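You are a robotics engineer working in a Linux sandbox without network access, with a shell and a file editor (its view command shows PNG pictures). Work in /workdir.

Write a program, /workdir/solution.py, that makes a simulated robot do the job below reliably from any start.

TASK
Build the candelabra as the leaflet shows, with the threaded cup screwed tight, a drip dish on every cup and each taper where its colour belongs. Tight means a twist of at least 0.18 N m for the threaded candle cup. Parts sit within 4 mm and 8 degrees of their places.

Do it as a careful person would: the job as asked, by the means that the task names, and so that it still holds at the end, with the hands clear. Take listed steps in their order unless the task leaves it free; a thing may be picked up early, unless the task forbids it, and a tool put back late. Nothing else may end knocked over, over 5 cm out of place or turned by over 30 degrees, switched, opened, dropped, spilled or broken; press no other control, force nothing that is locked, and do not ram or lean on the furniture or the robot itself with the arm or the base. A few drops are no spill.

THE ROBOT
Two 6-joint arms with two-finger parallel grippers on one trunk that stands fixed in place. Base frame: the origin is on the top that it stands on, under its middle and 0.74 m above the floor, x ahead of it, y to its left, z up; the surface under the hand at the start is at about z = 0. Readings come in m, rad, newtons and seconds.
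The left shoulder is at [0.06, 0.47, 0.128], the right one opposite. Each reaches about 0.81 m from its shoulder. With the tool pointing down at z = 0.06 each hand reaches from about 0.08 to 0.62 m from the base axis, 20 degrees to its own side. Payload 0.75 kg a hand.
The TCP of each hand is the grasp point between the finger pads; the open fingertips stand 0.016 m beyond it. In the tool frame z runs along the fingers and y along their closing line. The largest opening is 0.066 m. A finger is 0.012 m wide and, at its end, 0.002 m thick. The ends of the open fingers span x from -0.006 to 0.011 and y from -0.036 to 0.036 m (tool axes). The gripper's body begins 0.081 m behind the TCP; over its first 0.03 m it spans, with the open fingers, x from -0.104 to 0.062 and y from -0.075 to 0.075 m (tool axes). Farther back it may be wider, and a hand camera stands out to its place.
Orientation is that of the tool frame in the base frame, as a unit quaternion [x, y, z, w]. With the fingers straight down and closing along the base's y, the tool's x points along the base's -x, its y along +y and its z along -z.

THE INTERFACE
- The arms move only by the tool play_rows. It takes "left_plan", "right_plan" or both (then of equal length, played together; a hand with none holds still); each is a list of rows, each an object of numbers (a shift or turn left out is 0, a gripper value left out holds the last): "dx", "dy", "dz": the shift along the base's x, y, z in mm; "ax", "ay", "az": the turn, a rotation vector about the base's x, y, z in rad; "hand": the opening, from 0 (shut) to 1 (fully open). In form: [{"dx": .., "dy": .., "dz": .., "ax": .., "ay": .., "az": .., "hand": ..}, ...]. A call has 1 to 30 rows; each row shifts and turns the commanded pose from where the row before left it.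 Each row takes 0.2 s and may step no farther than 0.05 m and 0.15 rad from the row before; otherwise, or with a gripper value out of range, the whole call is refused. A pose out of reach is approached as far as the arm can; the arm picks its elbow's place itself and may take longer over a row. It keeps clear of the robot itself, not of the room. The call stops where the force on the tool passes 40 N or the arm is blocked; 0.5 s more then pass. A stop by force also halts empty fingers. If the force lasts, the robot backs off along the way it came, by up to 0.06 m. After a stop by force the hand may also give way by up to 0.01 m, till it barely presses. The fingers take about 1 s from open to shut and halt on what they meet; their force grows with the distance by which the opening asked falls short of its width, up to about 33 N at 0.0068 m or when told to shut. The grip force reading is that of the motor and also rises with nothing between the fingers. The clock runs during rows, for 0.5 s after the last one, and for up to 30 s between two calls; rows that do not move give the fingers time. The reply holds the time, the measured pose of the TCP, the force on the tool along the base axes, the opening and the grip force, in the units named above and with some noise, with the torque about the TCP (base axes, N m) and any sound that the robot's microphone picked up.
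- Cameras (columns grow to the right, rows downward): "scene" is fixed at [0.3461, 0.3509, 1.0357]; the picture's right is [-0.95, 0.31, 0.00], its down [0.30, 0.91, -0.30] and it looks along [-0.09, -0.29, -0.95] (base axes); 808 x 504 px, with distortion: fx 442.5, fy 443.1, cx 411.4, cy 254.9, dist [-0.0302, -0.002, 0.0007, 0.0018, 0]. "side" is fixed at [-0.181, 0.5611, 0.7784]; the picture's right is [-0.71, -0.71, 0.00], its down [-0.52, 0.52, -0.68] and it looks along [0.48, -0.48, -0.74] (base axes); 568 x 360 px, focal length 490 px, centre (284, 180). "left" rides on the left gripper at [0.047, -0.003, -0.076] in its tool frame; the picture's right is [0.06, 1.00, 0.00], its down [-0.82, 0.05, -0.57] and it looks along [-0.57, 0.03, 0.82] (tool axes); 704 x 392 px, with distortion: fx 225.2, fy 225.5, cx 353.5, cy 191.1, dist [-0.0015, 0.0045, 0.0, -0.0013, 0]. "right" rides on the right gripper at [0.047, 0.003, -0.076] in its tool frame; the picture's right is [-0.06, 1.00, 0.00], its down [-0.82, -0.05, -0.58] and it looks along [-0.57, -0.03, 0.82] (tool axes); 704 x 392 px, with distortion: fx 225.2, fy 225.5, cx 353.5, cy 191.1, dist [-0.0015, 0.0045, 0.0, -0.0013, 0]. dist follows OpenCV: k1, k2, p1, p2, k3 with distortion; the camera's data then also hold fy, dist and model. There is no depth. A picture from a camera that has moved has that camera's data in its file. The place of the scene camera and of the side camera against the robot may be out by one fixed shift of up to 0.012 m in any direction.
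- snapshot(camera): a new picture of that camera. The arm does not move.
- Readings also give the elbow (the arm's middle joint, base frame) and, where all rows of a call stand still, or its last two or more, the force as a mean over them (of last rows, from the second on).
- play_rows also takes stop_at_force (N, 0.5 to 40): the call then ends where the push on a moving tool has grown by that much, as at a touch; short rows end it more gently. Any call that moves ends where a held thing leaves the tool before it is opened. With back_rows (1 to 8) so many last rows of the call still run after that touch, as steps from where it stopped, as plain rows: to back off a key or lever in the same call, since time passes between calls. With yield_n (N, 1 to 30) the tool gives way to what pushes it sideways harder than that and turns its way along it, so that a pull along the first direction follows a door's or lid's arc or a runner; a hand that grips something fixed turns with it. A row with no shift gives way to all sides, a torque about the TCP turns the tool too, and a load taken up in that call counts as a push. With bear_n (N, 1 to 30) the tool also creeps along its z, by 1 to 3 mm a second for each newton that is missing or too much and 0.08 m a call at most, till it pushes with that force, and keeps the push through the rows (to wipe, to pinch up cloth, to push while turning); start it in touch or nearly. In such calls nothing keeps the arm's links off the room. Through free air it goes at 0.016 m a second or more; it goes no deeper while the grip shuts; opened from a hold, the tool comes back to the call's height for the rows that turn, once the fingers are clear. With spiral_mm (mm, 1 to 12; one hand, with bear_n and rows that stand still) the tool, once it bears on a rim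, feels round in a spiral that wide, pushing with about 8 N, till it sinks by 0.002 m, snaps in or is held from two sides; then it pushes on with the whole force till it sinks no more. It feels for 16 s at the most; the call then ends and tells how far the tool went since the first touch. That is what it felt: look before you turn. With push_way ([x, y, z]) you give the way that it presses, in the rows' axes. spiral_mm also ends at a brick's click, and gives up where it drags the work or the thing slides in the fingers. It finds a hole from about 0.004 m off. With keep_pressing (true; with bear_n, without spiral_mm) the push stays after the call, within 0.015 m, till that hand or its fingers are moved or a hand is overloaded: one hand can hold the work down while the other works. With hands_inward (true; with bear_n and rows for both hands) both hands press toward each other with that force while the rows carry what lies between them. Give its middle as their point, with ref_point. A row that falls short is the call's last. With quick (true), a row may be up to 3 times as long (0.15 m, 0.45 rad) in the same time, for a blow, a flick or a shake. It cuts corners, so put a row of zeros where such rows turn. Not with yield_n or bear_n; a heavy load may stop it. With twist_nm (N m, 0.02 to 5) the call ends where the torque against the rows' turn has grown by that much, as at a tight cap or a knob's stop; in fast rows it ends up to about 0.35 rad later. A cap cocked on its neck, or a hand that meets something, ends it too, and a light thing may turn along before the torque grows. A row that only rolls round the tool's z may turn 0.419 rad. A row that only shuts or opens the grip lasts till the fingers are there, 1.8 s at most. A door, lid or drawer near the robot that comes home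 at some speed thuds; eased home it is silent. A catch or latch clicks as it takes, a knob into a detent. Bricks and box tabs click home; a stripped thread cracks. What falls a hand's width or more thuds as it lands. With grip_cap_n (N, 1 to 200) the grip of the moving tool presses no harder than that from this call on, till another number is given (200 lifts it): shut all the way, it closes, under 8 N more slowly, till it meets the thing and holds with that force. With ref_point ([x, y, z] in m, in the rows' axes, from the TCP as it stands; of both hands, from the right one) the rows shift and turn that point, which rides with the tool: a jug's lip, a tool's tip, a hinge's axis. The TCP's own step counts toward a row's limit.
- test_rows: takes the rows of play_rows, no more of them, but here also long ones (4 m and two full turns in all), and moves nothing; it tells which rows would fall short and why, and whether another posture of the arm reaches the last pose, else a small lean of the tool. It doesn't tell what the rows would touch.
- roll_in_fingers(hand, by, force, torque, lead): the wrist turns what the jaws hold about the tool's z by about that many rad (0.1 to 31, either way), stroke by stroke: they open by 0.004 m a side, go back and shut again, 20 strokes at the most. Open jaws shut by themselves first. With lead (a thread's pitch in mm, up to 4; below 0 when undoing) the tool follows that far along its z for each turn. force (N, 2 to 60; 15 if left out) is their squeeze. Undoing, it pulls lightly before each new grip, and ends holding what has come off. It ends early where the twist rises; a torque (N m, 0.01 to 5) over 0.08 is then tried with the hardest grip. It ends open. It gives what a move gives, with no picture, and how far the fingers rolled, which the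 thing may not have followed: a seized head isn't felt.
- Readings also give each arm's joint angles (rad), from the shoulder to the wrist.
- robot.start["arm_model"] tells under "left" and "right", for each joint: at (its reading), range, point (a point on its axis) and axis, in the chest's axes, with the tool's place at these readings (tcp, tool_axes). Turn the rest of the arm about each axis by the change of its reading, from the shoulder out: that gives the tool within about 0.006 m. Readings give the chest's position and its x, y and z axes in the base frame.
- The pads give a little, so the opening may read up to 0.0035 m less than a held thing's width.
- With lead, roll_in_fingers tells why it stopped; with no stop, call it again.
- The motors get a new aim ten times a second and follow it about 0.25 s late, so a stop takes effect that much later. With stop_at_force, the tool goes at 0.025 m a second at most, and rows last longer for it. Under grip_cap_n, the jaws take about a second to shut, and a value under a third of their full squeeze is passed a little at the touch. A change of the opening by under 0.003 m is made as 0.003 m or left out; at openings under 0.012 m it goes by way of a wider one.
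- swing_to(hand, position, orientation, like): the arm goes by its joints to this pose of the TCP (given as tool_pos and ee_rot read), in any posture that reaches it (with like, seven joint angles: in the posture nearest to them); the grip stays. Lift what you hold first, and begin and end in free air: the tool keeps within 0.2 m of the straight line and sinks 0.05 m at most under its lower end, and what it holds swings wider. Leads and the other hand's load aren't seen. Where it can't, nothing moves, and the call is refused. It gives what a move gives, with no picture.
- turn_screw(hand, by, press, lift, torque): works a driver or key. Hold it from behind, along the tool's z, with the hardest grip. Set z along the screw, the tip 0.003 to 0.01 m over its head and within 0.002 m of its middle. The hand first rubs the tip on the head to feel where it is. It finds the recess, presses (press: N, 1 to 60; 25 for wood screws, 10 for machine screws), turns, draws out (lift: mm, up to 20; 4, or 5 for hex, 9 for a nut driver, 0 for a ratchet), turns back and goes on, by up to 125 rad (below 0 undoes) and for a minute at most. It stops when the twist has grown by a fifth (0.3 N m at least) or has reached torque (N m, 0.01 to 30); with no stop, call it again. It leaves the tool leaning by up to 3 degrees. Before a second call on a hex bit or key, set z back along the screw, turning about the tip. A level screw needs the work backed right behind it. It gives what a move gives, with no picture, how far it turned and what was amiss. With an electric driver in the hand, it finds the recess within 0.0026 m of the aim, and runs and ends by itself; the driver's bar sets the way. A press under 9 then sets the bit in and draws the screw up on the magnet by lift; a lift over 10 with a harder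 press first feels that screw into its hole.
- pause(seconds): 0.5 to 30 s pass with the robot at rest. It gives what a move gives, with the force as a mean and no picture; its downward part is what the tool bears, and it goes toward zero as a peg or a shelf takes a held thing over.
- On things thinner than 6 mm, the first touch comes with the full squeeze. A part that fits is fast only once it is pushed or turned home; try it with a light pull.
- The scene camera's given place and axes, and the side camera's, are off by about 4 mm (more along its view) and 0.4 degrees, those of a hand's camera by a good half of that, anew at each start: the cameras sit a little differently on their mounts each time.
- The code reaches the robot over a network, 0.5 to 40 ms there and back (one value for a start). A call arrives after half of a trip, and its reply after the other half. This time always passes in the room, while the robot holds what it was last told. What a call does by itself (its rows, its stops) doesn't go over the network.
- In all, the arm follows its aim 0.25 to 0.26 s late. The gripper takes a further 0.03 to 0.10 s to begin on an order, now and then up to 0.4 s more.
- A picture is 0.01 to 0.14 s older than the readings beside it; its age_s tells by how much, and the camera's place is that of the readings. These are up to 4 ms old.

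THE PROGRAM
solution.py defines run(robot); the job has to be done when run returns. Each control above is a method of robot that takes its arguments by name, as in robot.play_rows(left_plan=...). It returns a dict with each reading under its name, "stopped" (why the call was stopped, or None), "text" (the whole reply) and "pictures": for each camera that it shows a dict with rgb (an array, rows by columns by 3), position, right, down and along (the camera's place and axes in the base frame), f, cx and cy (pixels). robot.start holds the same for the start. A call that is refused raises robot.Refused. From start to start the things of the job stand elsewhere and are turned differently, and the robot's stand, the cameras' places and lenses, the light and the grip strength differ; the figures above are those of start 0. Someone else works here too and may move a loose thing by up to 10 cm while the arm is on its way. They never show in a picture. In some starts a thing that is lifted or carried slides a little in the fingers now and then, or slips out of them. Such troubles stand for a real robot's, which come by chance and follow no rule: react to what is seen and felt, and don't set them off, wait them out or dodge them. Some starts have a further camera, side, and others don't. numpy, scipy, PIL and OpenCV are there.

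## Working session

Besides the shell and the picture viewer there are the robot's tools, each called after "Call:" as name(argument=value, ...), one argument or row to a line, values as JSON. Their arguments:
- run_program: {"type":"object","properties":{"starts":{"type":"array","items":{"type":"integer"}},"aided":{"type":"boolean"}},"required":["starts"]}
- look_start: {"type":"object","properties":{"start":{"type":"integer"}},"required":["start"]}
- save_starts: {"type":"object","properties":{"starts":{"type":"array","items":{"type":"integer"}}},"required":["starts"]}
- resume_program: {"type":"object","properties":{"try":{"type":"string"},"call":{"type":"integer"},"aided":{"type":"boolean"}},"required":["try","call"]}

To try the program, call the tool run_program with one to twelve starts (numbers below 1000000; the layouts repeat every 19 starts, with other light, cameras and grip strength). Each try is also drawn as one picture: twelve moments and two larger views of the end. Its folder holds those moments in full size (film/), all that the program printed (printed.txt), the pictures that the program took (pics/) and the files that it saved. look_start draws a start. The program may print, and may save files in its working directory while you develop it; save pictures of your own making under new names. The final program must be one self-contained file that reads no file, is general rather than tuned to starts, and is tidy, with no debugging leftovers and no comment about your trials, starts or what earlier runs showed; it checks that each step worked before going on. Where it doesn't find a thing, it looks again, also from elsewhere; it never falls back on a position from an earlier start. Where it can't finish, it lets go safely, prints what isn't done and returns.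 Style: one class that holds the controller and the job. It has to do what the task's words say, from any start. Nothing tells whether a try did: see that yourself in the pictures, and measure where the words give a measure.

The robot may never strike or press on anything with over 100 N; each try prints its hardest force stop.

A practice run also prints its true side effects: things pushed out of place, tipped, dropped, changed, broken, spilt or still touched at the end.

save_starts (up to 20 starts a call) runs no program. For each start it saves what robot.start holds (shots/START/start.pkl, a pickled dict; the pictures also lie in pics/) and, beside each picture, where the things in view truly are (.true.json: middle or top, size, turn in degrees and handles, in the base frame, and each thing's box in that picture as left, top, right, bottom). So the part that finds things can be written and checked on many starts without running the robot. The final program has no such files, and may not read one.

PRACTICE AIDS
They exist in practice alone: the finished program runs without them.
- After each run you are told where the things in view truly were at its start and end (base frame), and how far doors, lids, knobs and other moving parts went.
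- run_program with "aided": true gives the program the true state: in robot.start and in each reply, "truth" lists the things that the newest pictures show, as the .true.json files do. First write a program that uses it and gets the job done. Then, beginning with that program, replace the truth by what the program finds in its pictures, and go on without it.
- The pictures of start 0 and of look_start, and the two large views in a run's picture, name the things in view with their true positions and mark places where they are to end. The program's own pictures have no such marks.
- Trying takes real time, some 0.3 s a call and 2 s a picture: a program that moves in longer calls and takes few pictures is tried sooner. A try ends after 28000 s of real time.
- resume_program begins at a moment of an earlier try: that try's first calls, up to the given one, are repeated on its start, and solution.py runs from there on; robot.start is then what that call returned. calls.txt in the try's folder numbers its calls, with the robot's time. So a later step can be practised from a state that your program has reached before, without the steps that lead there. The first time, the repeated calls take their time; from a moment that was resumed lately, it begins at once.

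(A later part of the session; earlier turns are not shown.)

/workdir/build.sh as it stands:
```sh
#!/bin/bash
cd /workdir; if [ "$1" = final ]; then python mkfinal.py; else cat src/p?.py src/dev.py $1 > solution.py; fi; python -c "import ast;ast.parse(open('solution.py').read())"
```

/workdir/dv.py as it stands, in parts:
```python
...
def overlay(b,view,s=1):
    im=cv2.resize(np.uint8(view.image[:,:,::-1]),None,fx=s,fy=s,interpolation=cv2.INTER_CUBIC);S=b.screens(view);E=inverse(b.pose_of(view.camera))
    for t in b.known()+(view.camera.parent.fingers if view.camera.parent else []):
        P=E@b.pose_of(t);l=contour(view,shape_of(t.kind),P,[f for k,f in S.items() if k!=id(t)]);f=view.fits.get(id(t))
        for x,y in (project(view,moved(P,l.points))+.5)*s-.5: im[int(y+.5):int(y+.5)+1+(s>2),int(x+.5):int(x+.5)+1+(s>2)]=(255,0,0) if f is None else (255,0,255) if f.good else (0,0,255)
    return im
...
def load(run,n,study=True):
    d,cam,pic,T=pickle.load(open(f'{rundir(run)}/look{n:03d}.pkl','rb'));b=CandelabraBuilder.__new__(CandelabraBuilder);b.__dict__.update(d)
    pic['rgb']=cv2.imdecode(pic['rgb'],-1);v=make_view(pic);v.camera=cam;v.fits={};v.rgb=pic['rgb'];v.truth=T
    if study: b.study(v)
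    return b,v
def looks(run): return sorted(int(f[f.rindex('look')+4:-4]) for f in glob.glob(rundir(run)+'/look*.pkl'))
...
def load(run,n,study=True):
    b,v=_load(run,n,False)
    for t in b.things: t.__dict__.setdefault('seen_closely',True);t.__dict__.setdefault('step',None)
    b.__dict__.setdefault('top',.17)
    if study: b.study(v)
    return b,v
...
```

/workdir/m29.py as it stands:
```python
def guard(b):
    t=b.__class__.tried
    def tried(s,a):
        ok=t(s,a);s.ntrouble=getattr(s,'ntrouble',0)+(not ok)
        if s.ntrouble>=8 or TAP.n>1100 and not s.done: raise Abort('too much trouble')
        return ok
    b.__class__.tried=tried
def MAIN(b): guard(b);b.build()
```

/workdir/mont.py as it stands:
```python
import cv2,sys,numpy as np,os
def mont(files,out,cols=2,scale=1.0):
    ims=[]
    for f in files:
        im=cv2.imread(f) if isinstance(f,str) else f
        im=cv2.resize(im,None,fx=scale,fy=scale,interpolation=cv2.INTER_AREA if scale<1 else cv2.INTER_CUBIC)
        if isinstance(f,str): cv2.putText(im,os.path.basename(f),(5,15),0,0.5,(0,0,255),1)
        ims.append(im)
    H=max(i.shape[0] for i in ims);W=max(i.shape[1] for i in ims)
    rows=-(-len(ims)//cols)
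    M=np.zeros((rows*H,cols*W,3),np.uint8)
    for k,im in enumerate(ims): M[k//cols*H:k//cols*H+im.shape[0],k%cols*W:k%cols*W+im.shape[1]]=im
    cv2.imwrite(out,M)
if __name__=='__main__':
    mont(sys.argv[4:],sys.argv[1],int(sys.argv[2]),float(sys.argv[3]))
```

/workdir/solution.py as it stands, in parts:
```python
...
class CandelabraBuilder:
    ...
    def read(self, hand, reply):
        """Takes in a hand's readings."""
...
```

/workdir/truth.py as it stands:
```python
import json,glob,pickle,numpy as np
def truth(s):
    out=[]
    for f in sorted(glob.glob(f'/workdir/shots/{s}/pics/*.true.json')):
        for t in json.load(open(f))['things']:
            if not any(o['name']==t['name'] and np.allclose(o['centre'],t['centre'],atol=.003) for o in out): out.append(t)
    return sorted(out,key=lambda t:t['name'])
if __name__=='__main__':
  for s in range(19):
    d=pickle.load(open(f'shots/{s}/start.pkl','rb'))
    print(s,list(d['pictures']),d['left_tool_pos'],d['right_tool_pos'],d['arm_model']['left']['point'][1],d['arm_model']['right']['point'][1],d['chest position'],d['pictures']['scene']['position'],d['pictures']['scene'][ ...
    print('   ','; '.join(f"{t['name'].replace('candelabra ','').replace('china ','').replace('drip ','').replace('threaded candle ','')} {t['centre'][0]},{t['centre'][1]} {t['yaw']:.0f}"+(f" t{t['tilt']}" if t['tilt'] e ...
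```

```bash
cd /workdir; cp -r src src_042; ./build.sh m29.py
```

```text
(no output)
```

Call:
run_program(
  starts=[120,119,121,115],
  aided=true,
)

```text
start 120: the program ran to its end; ended at 1052 s after 655 calls; force stops 0; side effects: none; picture: runs/042_start120/film.png
truly, at the start (base frame, m): candelabra foot middle [0.314, -0.048, 0.085], turned 111.0 degrees; long candelabra arm middle [0.157, 0.255, 0.023], turned 60.0 degrees; china bead middle [0.457, 0.31, 0.012], turned 95.0 degrees; short candelabra arm middle [0.307, 0.213, 0.023], turned -104.0 degrees; china collar middle [0.441, 0.143, 0.005], turned 114.0 degrees; drip dish middle [0.312, -0.315, 0.006], turned -106.0 degrees; blue taper middle [0.448, -0.176, 0.068], turned 3.0 degrees; drip dish middle [0.162, -0.063, 0.006], turned 113.0 degrees; blue taper middle [0.456, -0.332, 0.068], turned 3.0 degrees; drip dish middle [0.424, -0.468, 0.006], turned 160.0 degrees; pink taper middle [0.458, -0.384, 0.068], turned 3.0 degrees; drip dish middle [0.227, -0.249, 0.006], turned -62.0 degrees; pink taper middle [0.45, -0.228, 0.068], turned 3.0 degrees; drip dish middle [0.475, -0.102, 0.006], turned -177.0 degrees; cream taper middle [0.453, -0.28, 0.068], turned 3.0 degrees; threaded candle cup middle [0.396, 0.227, 0.019], turned 99.0 degrees
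truly, at the end (base frame, m): candelabra foot middle [0.316, -0.046, 0.085], turned 113.0 degrees; long candelabra arm middle [0.315, -0.045, 0.111], turned 113.0 degrees; china bead middle [0.315, -0.046, 0.118], turned 93.0 degrees; short candelabra arm middle [0.315, -0.046, 0.153], turned -157.0 degrees; china collar middle [0.315, -0.045, 0.153], turned 97.0 degrees; drip dish middle [0.359, -0.147, 0.113], turned -114.0 degrees; blue taper middle [0.273, 0.056, 0.172], turned 177.0 degrees; drip dish middle [0.315, -0.045, 0.183], turned 137.0 degrees; blue taper middle [0.358, -0.147, 0.172], turned 37.0 degrees; drip dish middle [0.273, 0.055, 0.114], turned -135.0 degrees; pink taper middle [0.389, -0.015, 0.214], turned 46.0 degrees; drip dish middle [0.389, -0.015, 0.155], turned -29.0 degrees; pink taper middle [0.241, -0.077, 0.214], turned 57.0 degrees; drip dish middle [0.242, -0.077, 0.155], turned -134.0 degrees; cream taper middle [0.315, -0.046, 0.242], turned -4.0 degrees; threaded candle cup middle [0.316, -0.046, 0.181], turned 159.0 degrees
Trouble: the taper isn't where it was.
Trouble: the fingers aren't round the cup.
The candelabra is built.

start 119: the program ran to its end; ended at 1070 s after 687 calls; force stops 0; side effects: none; picture: runs/042_start119/film.png
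truly, at the start (base frame, m): candelabra foot middle [0.312, 0.121, 0.085], turned 85.0 degrees; long candelabra arm middle [0.386, 0.312, 0.023], turned -137.0 degrees; china bead middle [0.266, -0.072, 0.012], turned -129.0 degrees; short candelabra arm middle [0.105, 0.162, 0.023], turned -72.0 degrees; china collar middle [0.477, 0.035, 0.005], turned -153.0 degrees; drip dish middle [0.032, -0.132, 0.006], turned -20.0 degrees; blue taper middle [0.441, -0.047, 0.068], turned -6.0 degrees; drip dish middle [0.188, -0.125, 0.006], turned 172.0 degrees; blue taper middle [0.425, -0.202, 0.068], turned -6.0 degrees; drip dish middle [0.166, -0.298, 0.006], turned -159.0 degrees; pink taper middle [0.42, -0.254, 0.068], turned -6.0 degrees; drip dish middle [0.419, -0.427, 0.006], turned 169.0 degrees; pink taper middle [0.436, -0.098, 0.068], turned -6.0 degrees; drip dish middle [0.256, -0.205, 0.006], turned -72.0 degrees; cream taper middle [0.43, -0.15, 0.068], turned -6.0 degrees; threaded candle cup middle [0.431, 0.13, 0.019], turned -123.0 degrees
truly, at the end (base frame, m): candelabra foot middle [0.312, 0.121, 0.085], turned 85.0 degrees; long candelabra arm middle [0.311, 0.121, 0.111], turned -95.0 degrees; china bead middle [0.311, 0.122, 0.118], turned 166.0 degrees; short candelabra arm middle [0.311, 0.121, 0.153], turned -5.0 degrees; china collar middle [0.311, 0.121, 0.153], turned -128.0 degrees; drip dish middle [0.312, 0.12, 0.183], turned -94.0 degrees; blue taper middle [0.321, 0.231, 0.172], turned -1.0 degrees; drip dish middle [0.322, 0.23, 0.114], turned -106.0 degrees; blue taper middle [0.301, 0.011, 0.172], turned 37.0 degrees; drip dish middle [0.39, 0.115, 0.155], turned -144.0 degrees; pink taper middle [0.391, 0.115, 0.214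], turned 58.0 degrees; drip dish middle [0.302, 0.012, 0.113], turned -86.0 degrees; pink taper middle [0.232, 0.128, 0.214], turned -61.0 degrees; drip dish middle [0.231, 0.128, 0.155], turned -58.0 degrees; cream taper middle [0.311, 0.121, 0.242], turned 89.0 degrees; threaded candle cup middle [0.312, 0.121, 0.181], turned -5.0 degrees
The candelabra is built.

start 121: the program ran to its end; ended at 1522 s after 872 calls; force stops 0; side effects: none; picture: runs/042_start121/film.png
truly, at the start (base frame, m): candelabra foot middle [0.229, 0.065, 0.085], turned 91.0 degrees; long candelabra arm middle [0.013, 0.217, 0.023], turned -65.0 degrees; china bead middle [0.086, -0.015, 0.012], turned 13.0 degrees; short candelabra arm middle [0.15, 0.278, 0.023], turned -109.0 degrees; china collar middle [0.337, 0.184, 0.005], turned -133.0 degrees; drip dish middle [0.133, -0.116, 0.006], turned -58.0 degrees; blue taper middle [0.383, -0.025, 0.068], turned 18.0 degrees; drip dish middle [0.174, -0.215, 0.006], turned 128.0 degrees; blue taper middle [0.43, -0.174, 0.068], turned 18.0 degrees; drip dish middle [0.236, -0.062, 0.006], turned 152.0 degrees; pink taper middle [0.446, -0.223, 0.068], turned 18.0 degrees; drip dish middle [0.313, -0.345, 0.006], turned -179.0 degrees; pink taper middle [0.399, -0.075, 0.068], turned 18.0 degrees; drip dish middle [0.374, 0.091, 0.006], turned -139.0 degrees; cream taper middle [0.414, -0.124, 0.068], turned 18.0 degrees; threaded candle cup middle [0.419, 0.47, 0.019], turned 153.0 degrees
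truly, at the end (base frame, m): candelabra foot middle [0.229, 0.065, 0.085], turned 91.0 degrees; long candelabra arm middle [0.229, 0.065, 0.111], turned -179.0 degrees; china bead middle [0.229, 0.064, 0.118], turned -6.0 degrees; short candelabra arm middle [0.229, 0.064, 0.153], turned -89.0 degrees; china collar middle [0.229, 0.064, 0.153], turned -153.0 degrees; drip dish middle [0.338, 0.067, 0.114], turned -141.0 degrees; blue taper middle [0.119, 0.063, 0.172], turned -32.0 degrees; drip dish middle [0.23, -0.016, 0.155], turned 117.0 degrees; blue taper middle [0.339, 0.066, 0.172], turned 20.0 degrees; drip dish middle [0.228, 0.065, 0.183], turned 151.0 degrees; pink taper middle [0.228, 0.144, 0.214], turned 14.0 degrees; drip dish middle [0.228, 0.144, 0.155], turned 109.0 degrees; pink taper middle [0.23, -0.016, 0.214], turned 58.0 degrees; drip dish middle [0.119, 0.064, 0.114], turned -109.0 degrees; cream taper middle [0.228, 0.065, 0.242], turned 26.0 degrees; threaded candle cup middle [0.229, 0.065, 0.181], turned 44.0 degrees
Trouble: the long arm isn't where it was.
Trouble: the foot isn't where it was.
The candelabra is built.

start 115: the program ran to its end; ended at 1151 s after 705 calls; force stops 0; side effects: none; picture: runs/042_start115/film.png
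truly, at the start (base frame, m): candelabra foot middle [0.329, 0.085, 0.085], turned 166.0 degrees; long candelabra arm middle [0.148, 0.156, 0.023], turned -70.0 degrees; china bead middle [0.384, 0.24, 0.012], turned 70.0 degrees; short candelabra arm middle [0.285, 0.288, 0.023], turned -103.0 degrees; china collar middle [0.481, 0.3, 0.005], turned 172.0 degrees; drip dish middle [0.21, -0.204, 0.006], turned 17.0 degrees; blue taper middle [0.42, -0.071, 0.068], turned 0.0 degrees; drip dish middle [0.512, -0.146, 0.006], turned 61.0 degrees; blue taper middle [0.42, -0.227, 0.068], turned 0.0 degrees; drip dish middle [0.185, -0.343, 0.006], turned 174.0 degrees; pink taper middle [0.42, -0.279, 0.068], turned 0.0 degrees; drip dish middle [0.468, 0.029, 0.006], turned -63.0 degrees; pink taper middle [0.42, -0.123, 0.068], turned 0.0 degrees; drip dish middle [0.283, -0.095, 0.006], turned 112.0 degrees; cream taper middle [0.42, -0.175, 0.068], turned 0.0 degrees; threaded candle cup middle [0.47, 0.141, 0.019], turned 139.0 degrees
truly, at the end (base frame, m): candelabra foot middle [0.329, 0.085, 0.085], turned 166.0 degrees; long candelabra arm middle [0.329, 0.085, 0.111], turned 78.0 degrees; china bead middle [0.329, 0.086, 0.118], turned 105.0 degrees; short candelabra arm middle [0.329, 0.085, 0.153], turned 166.0 degrees; china collar middle [0.329, 0.085, 0.153], turned 129.0 degrees; drip dish middle [0.306, -0.022, 0.114], turned -6.0 degrees; blue taper middle [0.352, 0.193, 0.172], turned 118.0 degrees; drip dish middle [0.407, 0.066, 0.155], turned 48.0 degrees; blue taper middle [0.306, -0.023, 0.172], turned 46.0 degrees; drip dish middle [0.328, 0.084, 0.183], turned 79.0 degrees; pink taper middle [0.407, 0.066, 0.214], turned -15.0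 degrees; drip dish middle [0.351, 0.193, 0.113], turned 26.0 degrees; pink taper middle [0.251, 0.105, 0.214], turned 46.0 degrees; drip dish middle [0.251, 0.104, 0.155], turned 158.0 degrees; cream taper middle [0.329, 0.085, 0.242], turned 76.0 degrees; threaded candle cup middle [0.329, 0.085, 0.181], turned 14.0 degrees
Trouble: the long arm isn't where it was.
Trouble: the dish slipped out of the fingers.
Trouble: the dish isn't where it was.
The candelabra is built.
```

```bash
cd /workdir; cat S.sh L.sh; for s in 120 121 115; do echo == $s; grep -n -B7 -A3 "TROUBLE" runs/042_start$s/log.txt | cut -c1-190; done
```

```text
#!/bin/bash
# S.sh RUN : compact summary
python - "$@" <<'P'
import sys,glob,re
for run in sys.argv[1:]:
  for d in sorted(glob.glob('/workdir/runs/%s*'%run)):
    out=[];n=0
    for l in open(d+'/log.txt'):
        w=l.split()
        if len(w)<3: continue
        if w[2]=='leg': out.append('%s:%s/%s%s'%(w[0],w[3][:3],w[-4][0],w[-1].split('.')[0])+('x'+w[-3] if w[-3]!='1' else ''))
        elif w[2]=='lowered': out[-1]+='.'
        elif w[2]=='stroke': out[-1]+='s'
        elif w[2]=='TROUBLE': out.append('!!%s[%s]'%(w[0],' '.join(w[3:]).replace('the ','')[:26]))
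        elif w[2]=='accept' and 'twist' not in l and 'torque' not in l: out.append('<%s stop>'%w[0])
        elif w[2]=='real': out.append(' '.join(w[1:]))
    print(d[14:],' '.join(out))
P
#!/bin/bash
# L.sh RUN lo hi [all|look] : log lines between call numbers
awk -v lo=$2 -v hi=$3 -v all=$4 '{n=($1=="look")?$2:$1; if(n+0>=lo && n+0<=hi && ($1=="look" || $2 ~ /^[0-9]+s$/) && (all=="all" || (all=="look" && $3!="trim" && $3!="line") || ($1!="look" && $3!="trim" && $3!="line" && $3!="CHK"))) print}' /workdir/runs/$1*/log.txt | sed 's/  */ /g' | cut -c1-170
== 120
7-23 57s CHK
8-   look 24 scene: foo!88 lon!78 sho!85 cup!50 bea!87 col!96 tap!96 tap!91 tap!100 tap!93 tap!62 dis!77 dis!75 dis!74 dis!77 dis!83
9-   look 28 left: foo+85 tap+94 tap+95 tap+100 tap+80 rac+76 dis+85 dis+82 dis+83 dis+95 pos+70
10-34 84s CHK
11-   look 34 right: lea+87 foo+85 lon+82 sho+83 cup+70 bea+74 col+60 tap+100 tap!0 dis+85 pos+95
12-   look 35 scene: foo!89 lon!77 sho!86 cup!53 bea!89 col!96 tap!100 tap!91 tap!86 tap!81 tap!62 dis!77 dis!79 dis!78 dis!24 dis!84
13-   look 38 right: lea+100 bea+82 tap!16 MISSING taper
14:38 90s TROUBLE the taper isn't where it was
15-38 90s CHK
16-   look 39 right: lea+100 bea+68 MISSING taper
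17-   look 42 right: lea+79 bea+68 MISSING taper
--
204-269 449s stroke 0 False False 2.05 5.50 27.50
205-   look 273 right: foo+95 lon+66 sho+91 cup+82 bea+92 col+61 dis+92 dis+72
206-273 457s centre [0.998, 3.392, -1.712]
207-274 458s centre [0.573, 2.719, -3.451]
208-275 459s centre [1.024, 2.074, -4.107]
209-276 460s centre [0.73, 1.367, -4.968]
210-277 461s centre [0.266, 0.348, -4.489]
211:278 462s TROUBLE the fingers aren't round the cup
212-278 462s CHK
213-   look 283 scene: foo!86 tap!100 tap!91 tap!95 tap!92 tap!95 dis!80 dis!74 dis!76 dis!81 dis!83
214-   look 287 right: lea+100 foo+94 lon+68 sho+87 cup+93 bea!75 col+67
== 121
30-60 187s grip long arm 27.70
31-   look 62 left: lon+71 bea+84 dis+99
32-   look 66 left: lea+72 lon!28 cup!26
33-68 217s down [-0.1 -0.5 -9.1 | 0.0 0.0 0.0]
34-69 218s down [-0.7 -0.2 -3.6 | 0.0 0.0 0.0]
35-70 219s down [-1.6 -0.1 -3.8 | 0.0 0.0 0.0]
36-   look 73 left: lea+87 lon!30 cup!57 MISSING long arm
37:73 222s TROUBLE the long arm isn't where it was
38-73 222s CHK
39-   look 74 left: lea+90 cup!33
40-   look 77 scene: foo!95 lon!90 sho!84 cup!73 bea!70 col!100 tap!100 tap!54 tap!75 tap!100 dis!86 dis!88 dis!81 dis!84 dis!85
--
548-652 1198s down [-0.6 -0.2 -21.9 | 0.0 0.0 0.0]
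549-653 1199s down [-0.3 -2.4 -19.9 | 0.0 0.0 0.0]
550-654 1200s down [0.0 -3.3 -19.5 | 0.0 0.0 0.0]
551-654 1200s lowered 2 [0.0 -3.3 -19.5 | -0.4 1.2 0.1]
552-   look 655 right: lea+74 sho+81 cup+74 tap+93 dis+58 dis+100
553-655 1200s looked 2 [-0.6 -1.0 -18.7 | 2.2 1.8 0.1]
554-   look 657 right: lea+74 sho+70 cup+68 tap+72 dis!38 dis!35 MISSING foot
555:657 1202s TROUBLE the foot isn't where it was
556-657 1202s CHK
557-   look 659 right: lea+71 tap+71 MISSING foot
558-   look 663 scene: lea+93 tap+100 tap+62 rac!52
== 115
12-   look 34 scene: foo!85 lon!77 sho!88 cup!54 bea!87 col!72 tap!82 tap!92 tap!100 tap!92 tap!100 dis!77 dis!83 dis!80 dis!79 dis!82
13-34 82s prospect [0.328, 0.088] 0.00 6.00 47.11
14-34 82s prospect [0.328, 0.088] 1.00 0.00 88.64
15-34 82s CHK
16-   look 35 scene: foo!91 lon!74 sho!87 cup!49 bea!87 col!72 tap!88 tap!100 tap!100 tap!87 tap!100 dis!77 dis!83 dis!78 dis!79 dis!81
17-35 82s leg long arm left 1 2.28 15.07
18-   look 42 left: foo+93 lon!23 dis!0 dis!78 dis+65 MISSING long arm
19:42 114s TROUBLE the long arm isn't where it was
20-42 114s CHK
21-   look 43 left: foo+93 dis!0 dis!91 dis!81 MISSING long arm
22-   look 46 left: foo+88 dis+57 dis+86 dis+78 pos+95
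--
250-   look 333 scene: foo!91 tap!100 tap!91 tap!100 tap!100 tap!100 dis!78 dis!81 dis!50 dis!74
251-333 587s leg dish left 1 3.80 40.04
252-   look 340 left: foo+76 tap+83 tap+94 tap+96 tap+97 tap+88 rac+76 dis!71 dis+100 dis+67
253-   look 342 left: foo!38 tap+62 tap+94 tap+94 tap+90 tap+86 rac+77 dis+100
254-344 611s grip dish 53.20
255-   look 346 left: foo+69 tap+91 tap+86 tap+97 tap+98 tap+90 dis!73 dis+39
256-347 614s accept stopped (left hand): the held thing left the tool; the commanded pose is now the measured one
257:347 614s TROUBLE the dish slipped out of the fingers
258-347 614s CHK
259-   look 348 left: foo+73 tap+84 tap+97 rac+79 dis!67 dis+69
260-   look 352 scene: foo!93 tap!100 tap!91 tap!100 tap!89 tap!89 dis!80 dis!81 dis!78 dis!72
--
289-385 679s looked 0 [0.3 0.2 -0.1 | -0.3 -0.0 0.1]
290-   look 388 left: lea+85 foo+77 lon+68 sho+67 cup+95 bea+85 col+95 rac+82 dis+65 dis+100 dis+70 dis+66
291-388 682s left [0.413, 0.002, 0.207]
292-388 682s CHK
293-   look 389 scene: foo!93 tap!94 tap!91 tap!100 tap!89 tap!89 dis!80 dis!78 dis!71
294-389 682s leg dish right 1 4.37 39.58
295-   look 395 right: lea+89 foo+75 lon+68 sho+56 cup+87 col!46 tap!44 rac+100 dis!52 MISSING dish
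296:395 698s TROUBLE the dish isn't where it was
297-395 698s CHK
298-   look 396 right: lea+57 foo+62 lon+56 sho+78 cup!49 col+96 tap!42 rac+100 MISSING dish
299-   look 399 right: lea+63 foo+98 lon+85 sho+80 cup+85 bea+91 col+91 tap+97 tap+97 tap+99 rac+68 dis!44 dis+73
```

```bash
cd /workdir; ./S.sh 042 | cut -c1-900; ./L.sh 042_start121 628 690 look | grep -v down | cut -c1-150
```

```text
042_start115 35:lon/l15 !!42[long arm isn't where it wa] 54:lon/l27. 91:bea/l39. 126:sho/l15. 155:col/l15. 180:cup/l29x3 201:cup/l36x2 222:cup/l0.sssssssss 302:dis/r14. 333:dis/l40 <347 stop> !!347[dish slipped out of finger] 359:dis/l39. 389:dis/r39 !!395[dish isn't where it was] 407:dis/r39. 445:dis/r27. 476:dis/r39. 510:tap/r39. 539:tap/r39. 573:tap/r26.. 611:tap/r14. 641:tap/r14x2 661:tap/l14. 1151s real 2522 cpu 190
042_start119 36:lon/l15. 79:bea/l15. 113:sho/l26. 143:col/l15. 171:cup/l44x2 193:cup/l0.sssssssss 267:dis/l27. 299:dis/r15. 332:dis/l40. 367:dis/r15x2 390:dis/l14. 428:dis/r40. 462:tap/r15x2 483:tap/r14x2 503:tap/l26. 538:tap/l14. 570:tap/l39. 607:tap/l15. 639:tap/r14. 1070s real 2345 cpu 125
042_start120 !!38[taper isn't where it was] 59:lon/l27. 105:bea/l27. 145:sho/l27. 173:col/l27. 198:cup/l45x3 219:cup/r26x2 243:cup/r0.s !!278[fingers aren't round cup]ssssssss 339:dis/r15. 370:dis/r14. 400:dis/r14. 431:dis/r0. 461:dis/l40. 493:tap/r15. 527:tap/r14. 556:tap/r40. 584:tap/r15. 613:tap/r15. 1052s real 2286 cpu 167
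042_start121 52:lon/l27x2 !!73[long arm isn't where it wa] 134:lon/r26. 178:bea/r39. 212:sho/l15. 244:col/l15. 271:cup/l1x3 291:cup/l34x2 311:cup/l0.sssssssss 390:dis/l39. 419:dis/r26. 459:dis/r26x2 484:dis/l27. 526:dis/r14. 558:dis/r45. 592:tap/r39... !!657[foot isn't where it was] 676:tap/r39. 710:tap/l15. 747:tap/r26. 794:tap/l26. 835:tap/r15. 1522s real 4317 cpu 1023
 look 629 right: lea+74 sho+100 cup+64 tap+92 dis!48 dis+59
 look 635 right: lea+70 sho+95 cup+66 tap+87 dis!54 dis+82
 look 637 right: lea+73 sho+90 cup+62 tap+88 dis!39 dis+88
639 1184s lowered 1 [0.6 -0.5 -21.1 | -0.8 0.4 0.2]
 look 640 right: lea+76 sho+100 cup+74 tap+97 dis!46 dis+66
640 1184s looked 1 [0.5 1.0 -20.8 | 0.8 0.6 0.2]
 look 642 right: lea+70 sho+100 cup+67 tap+89 dis!46 dis+86
 look 648 right: lea+74 sho+68 cup+64 tap+89 dis!35 dis!46
 look 651 right: lea+74 sho+91 cup+67 tap+88 dis!48 dis+100
654 1200s lowered 2 [0.0 -3.3 -19.5 | -0.4 1.2 0.1]
 look 655 right: lea+74 sho+81 cup+74 tap+93 dis+58 dis+100
655 1200s looked 2 [-0.6 -1.0 -18.7 | 2.2 1.8 0.1]
 look 657 right: lea+74 sho+70 cup+68 tap+72 dis!38 dis!35 MISSING foot
657 1202s TROUBLE the foot isn't where it was
657 1202s CHK
 look 659 right: lea+71 tap+71 MISSING foot
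 look 663 scene: lea+93 tap+100 tap+62 rac!52
 look 664 scene: foo!97 tap!94 tap!69
 look 668 right: foo+69 lon+68 sho+63 bea!45 tap+84 tap+82
674 1230s CHK
 look 674 right: lea+97 foo+63 lon+61 bea!46 tap+87 tap+95
 look 675 scene: foo!99 tap!31 tap!62 tap!68
675 1230s prospect [0.231, 0.067] 0.00 0.00 24.58
675 1230s CHK
 look 676 scene: foo!99 tap!31 tap!54 tap!68
676 1230s leg taper right 1 5.93 39.52
 look 679 right: lea!46 foo+57 tap+93 tap+90 tap+91 tap+82 rac!87
 look 681 right: lea!3 foo!45 tap+93 tap+83 tap+91 tap+80 rac+89
683 1245s grip taper 17.70
 look 685 right: foo+65 lon!0 tap+96 tap+92 rac!74
 look 688 right: lea+91 sho+65 tap+99 dis+88
 look 690 right: lea+92 sho!51 tap+98 dis+83
```

```bash
cd /workdir; cat > c12.py <<'EOF'
from dv import *
ims=[]
for n in [x for x in looks('042_start121') if 630<=x<=659][:9]:
    b,v=load('042_start121',n);im=cv2.resize(overlay(b,v),(704,392));cv2.putText(im,str(n),(5,25),0,.8,(0,0,255),2);ims.append(im)
mont(ims,'v/m.png',3,.75)
EOF
python c12.py
```

```text
(no output)
```

View /workdir/v/m.png

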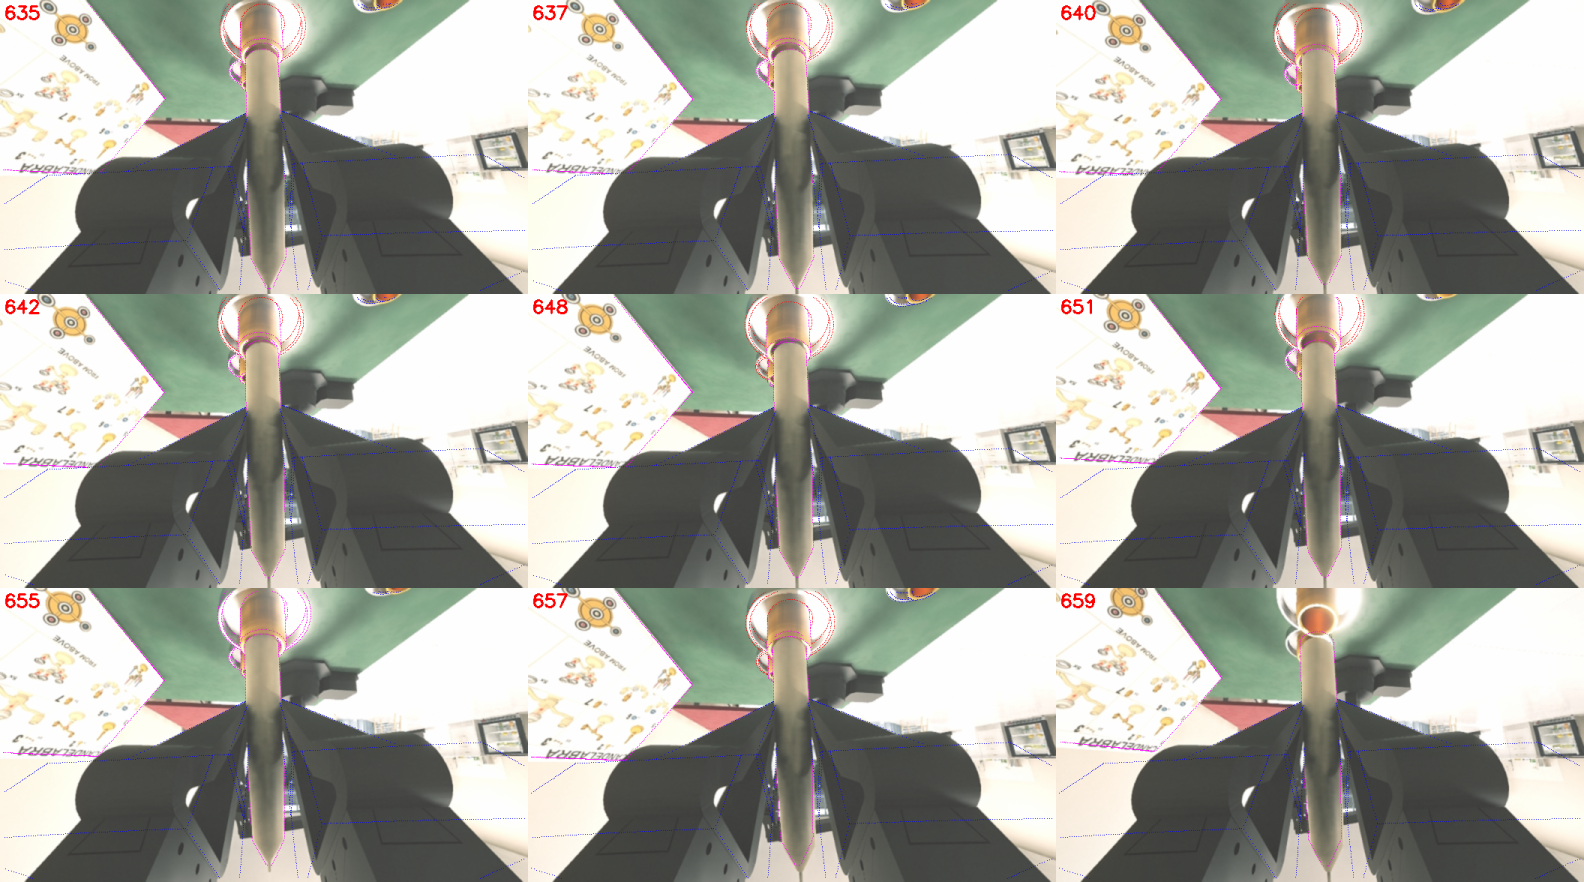

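```bash
cd /workdir; ./L.sh 042_start121 592 628 look | grep -v down | cut -c1-150; ./L.sh 042_start121 690 712 look | grep -v down | cut -c1-150; ./L.sh 042_start121 30 135 look | grep -v "down\|look " | cut -c1-150
```

```text
 look 592 scene: foo!75 tap!94 tap!75 tap!71 tap!69
592 1119s leg taper right 1 6.15 39.97
 look 596 right: lea+82 tap+81 tap+97 tap+81 tap+99 tap+96 rac+98
 look 598 right: lea+93 tap+87 tap+98 tap+78 tap+99 tap+80 rac+93
600 1136s grip taper 17.70
 look 602 right: lea+70 tap+86 tap+97 tap+85 tap+99 tap+75 rac+100
 look 605 right: lea+75 sho+96 cup+56 tap+96 dis!52 dis+83
 look 607 right: lea+84 sho+100 cup+64 tap+96 dis!49 dis+77
 look 613 right: lea+83 sho+96 cup+60 tap+96 dis+55 dis+80
 look 617 right: lea+84 sho+100 cup+61 tap+97 dis!50 dis+80
619 1162s lowered 0 [-0.1 -3.1 -21.3 | -0.7 -0.6 -0.6]
 look 620 right: lea+86 sho+92 cup+70 tap+90 dis+61 dis+95
620 1162s looked 0 [-0.5 -1.2 -20.5 | 1.4 -0.3 -0.5]
 look 622 right: lea+83 sho+100 cup+68 tap+91 dis!33 dis+66
 look 690 right: lea+92 sho!51 tap+98 dis+83
 look 696 right: lea+89 sho!48 tap+99 dis+81
 look 698 right: lea+95 sho!43 tap+98 dis+90
705 1272s lowered 0 [0.2 -0.1 -1.5 | -1.1 0.3 -0.7]
 look 706 right: lea+84 sho!42 cup+89 tap+97 dis+95 dis+87
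706 1272s looked 0 [0.3 -1.5 -0.7 | -1.4 0.1 0.9]
 look 709 right: lea+67 tap+97 dis+97
709 1276s left [0.265, 0.04, 0.195]
709 1276s CHK
 look 710 scene: foo!34 tap!62 tap!95
710 1276s leg taper left 1 3.19 15.11
33 81s CHK
40 96s CHK
41 96s prospect [0.229, 0.067] 0.00 0.75 93.49
41 96s prospect [0.229, 0.067] 1.00 0.25 92.47
50 142s CHK
51 142s prospect [0.229, 0.067] 0.00 0.50 93.13
51 142s prospect [0.229, 0.067] 1.00 0.00 91.95
51 142s CHK
52 142s leg long arm left 2 3.51 27.00
60 187s grip long arm 27.70
73 222s TROUBLE the long arm isn't where it was
73 222s CHK
80 245s CHK
81 245s prospect [0.229, 0.067] 0.00 0.25 92.67
81 245s prospect [0.229, 0.067] 1.00 0.50 91.98
87 284s CHK
88 284s prospect [0.229, 0.067] 0.00 0.50 91.00
88 284s prospect [0.229, 0.067] 1.00 0.75 92.93
88 284s prospect [0.229, 0.067] 0.00 0.25 90.98
88 284s prospect [0.229, 0.067] 1.00 0.50 89.66
88 284s prospect [0.229, 0.067] 0.00 0.25 88.48
88 284s prospect [0.229, 0.067] 1.00 0.50 88.54
88 284s prospect [0.229, 0.067] 0.00 0.50 93.34
88 284s prospect [0.229, 0.067] 1.00 0.50 89.67
88 284s prospect [0.229, 0.067] 0.00 0.50 93.49
88 284s prospect [0.229, 0.067] 1.00 0.50 89.74
88 284s prospect [0.229, 0.067] 0.00 0.50 91.04
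88 284s prospect [0.229, 0.067] 1.00 0.75 92.94
88 284s prospect [0.229, 0.067] 0.00 0.50 91.02
88 284s prospect [0.229, 0.067] 1.00 0.75 92.91
88 284s prospect [0.263, 0.047] 0.00 0.50 88.05
88 284s prospect [0.263, 0.047] 1.00 0.50 93.83
88 284s prospect [0.269, 0.067] 0.00 0.25 87.51
88 284s prospect [0.269, 0.067] 1.00 0.25 96.58
88 284s prospect [0.263, 0.087] 0.00 6.25 50.95
88 284s prospect [0.263, 0.087] 1.00 0.50 105.36
88 284s prospect [0.249, 0.102] 0.00 0.50 103.35
88 284s prospect [0.249, 0.102] 1.00 0.25 97.44
88 284s prospect [0.194, 0.047] 0.00 9.25 37.31
88 284s prospect [0.194, 0.047] 1.00 14.00 10.28
88 284s prospect [0.229, 0.107] 0.00 0.25 93.43
88 284s prospect [0.229, 0.107] 1.00 0.50 96.75
88 284s prospect [0.189, 0.067] 0.00 9.25 37.00
88 284s prospect [0.189, 0.067] 1.00 14.00 8.17
88 284s prospect [0.209, 0.102] 0.00 0.75 98.30
88 284s prospect [0.209, 0.102] 1.00 0.75 96.06
88 284s prospect [0.194, 0.087] 0.00 0.50 96.61
88 284s prospect [0.194, 0.087] 1.00 14.00 7.78
88 284s prospect [0.229, 0.147] 0.00 0.25 91.61
88 284s prospect [0.229, 0.147] 1.00 0.25 106.21
88 284s prospect [0.189, 0.136] 0.00 0.50 97.14
88 284s prospect [0.189, 0.136] 1.00 13.25 15.72
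88 284s prospect [0.229, 0.197] 0.00 12.25 17.52
88 284s prospect [0.229, 0.197] 1.00 0.50 101.34
88 284s remedy long arm [0.493, 0.104, -0.0] [0.5, -0.04, 0.0] 0.25
95 325s grip long arm 27.70
107 339s CHK
108 339s prospect [0.229, 0.068] 0.00 0.25 91.57
108 339s prospect [0.229, 0.068] 1.00 0.50 89.54
108 339s prospect [0.229, 0.068] 0.00 0.00 88.44
108 339s prospect [0.229, 0.068] 1.00 0.50 88.39
108 339s remedy long arm [0.498, -0.04, 0.0] [0.54, -0.38, 0.0] 0
121 395s grip long arm 35.50
132 410s CHK
133 410s prospect [0.228, 0.068] 0.00 0.00 88.45
133 410s prospect [0.228, 0.068] 1.00 0.50 88.75
133 410s CHK
134 410s leg long arm right 1 3.53 26.93
```

```bash
cd /workdir; ./build.sh final; cp solution.py final_043.py; wc -l solution.py; awk 'length>120' solution.py | head; grep -n "note\|pickle\|open(" solution.py | head; python - <<'EOF'
import ast,builtins,re
s=open('/workdir/solution.py').read();t=ast.parse(s)
names={n.id for n in ast.walk(t) if isinstance(n,ast.Name) and isinstance(n.ctx,ast.Load)}
defs={n.id for n in ast.walk(t) if isinstance(n,ast.Name) and isinstance(n.ctx,ast.Store)}|{n.name for n in ast.walk(t) if isinstance(n,(ast.FunctionDef,ast.ClassDef))}|{a.arg for n in ast.walk(t) if isinstance(n,ast.arguments) for a in n.args+n.kwonlyargs+[x for x in (n.vararg,n.kwarg) if x]}|{(a.asname or a.name).split('.')[0] for n in ast.walk(t) if isinstance(n,(ast.Import,ast.ImportFrom)) for a in n.names}|{n.name for n in ast.walk(t) if isinstance(n,ast.ExceptHandler)}
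print('undefined',names-defs-set(dir(builtins)))
print('unused',[n.name for n in ast.walk(t) if isinstance(n,ast.FunctionDef) and len(re.findall(r'\b'+n.name+r'\b',s))<2])
EOF
```

```text
2131 lines; long: []
2131 solution.py
undefined set()
unused ['run', '__init__']
```

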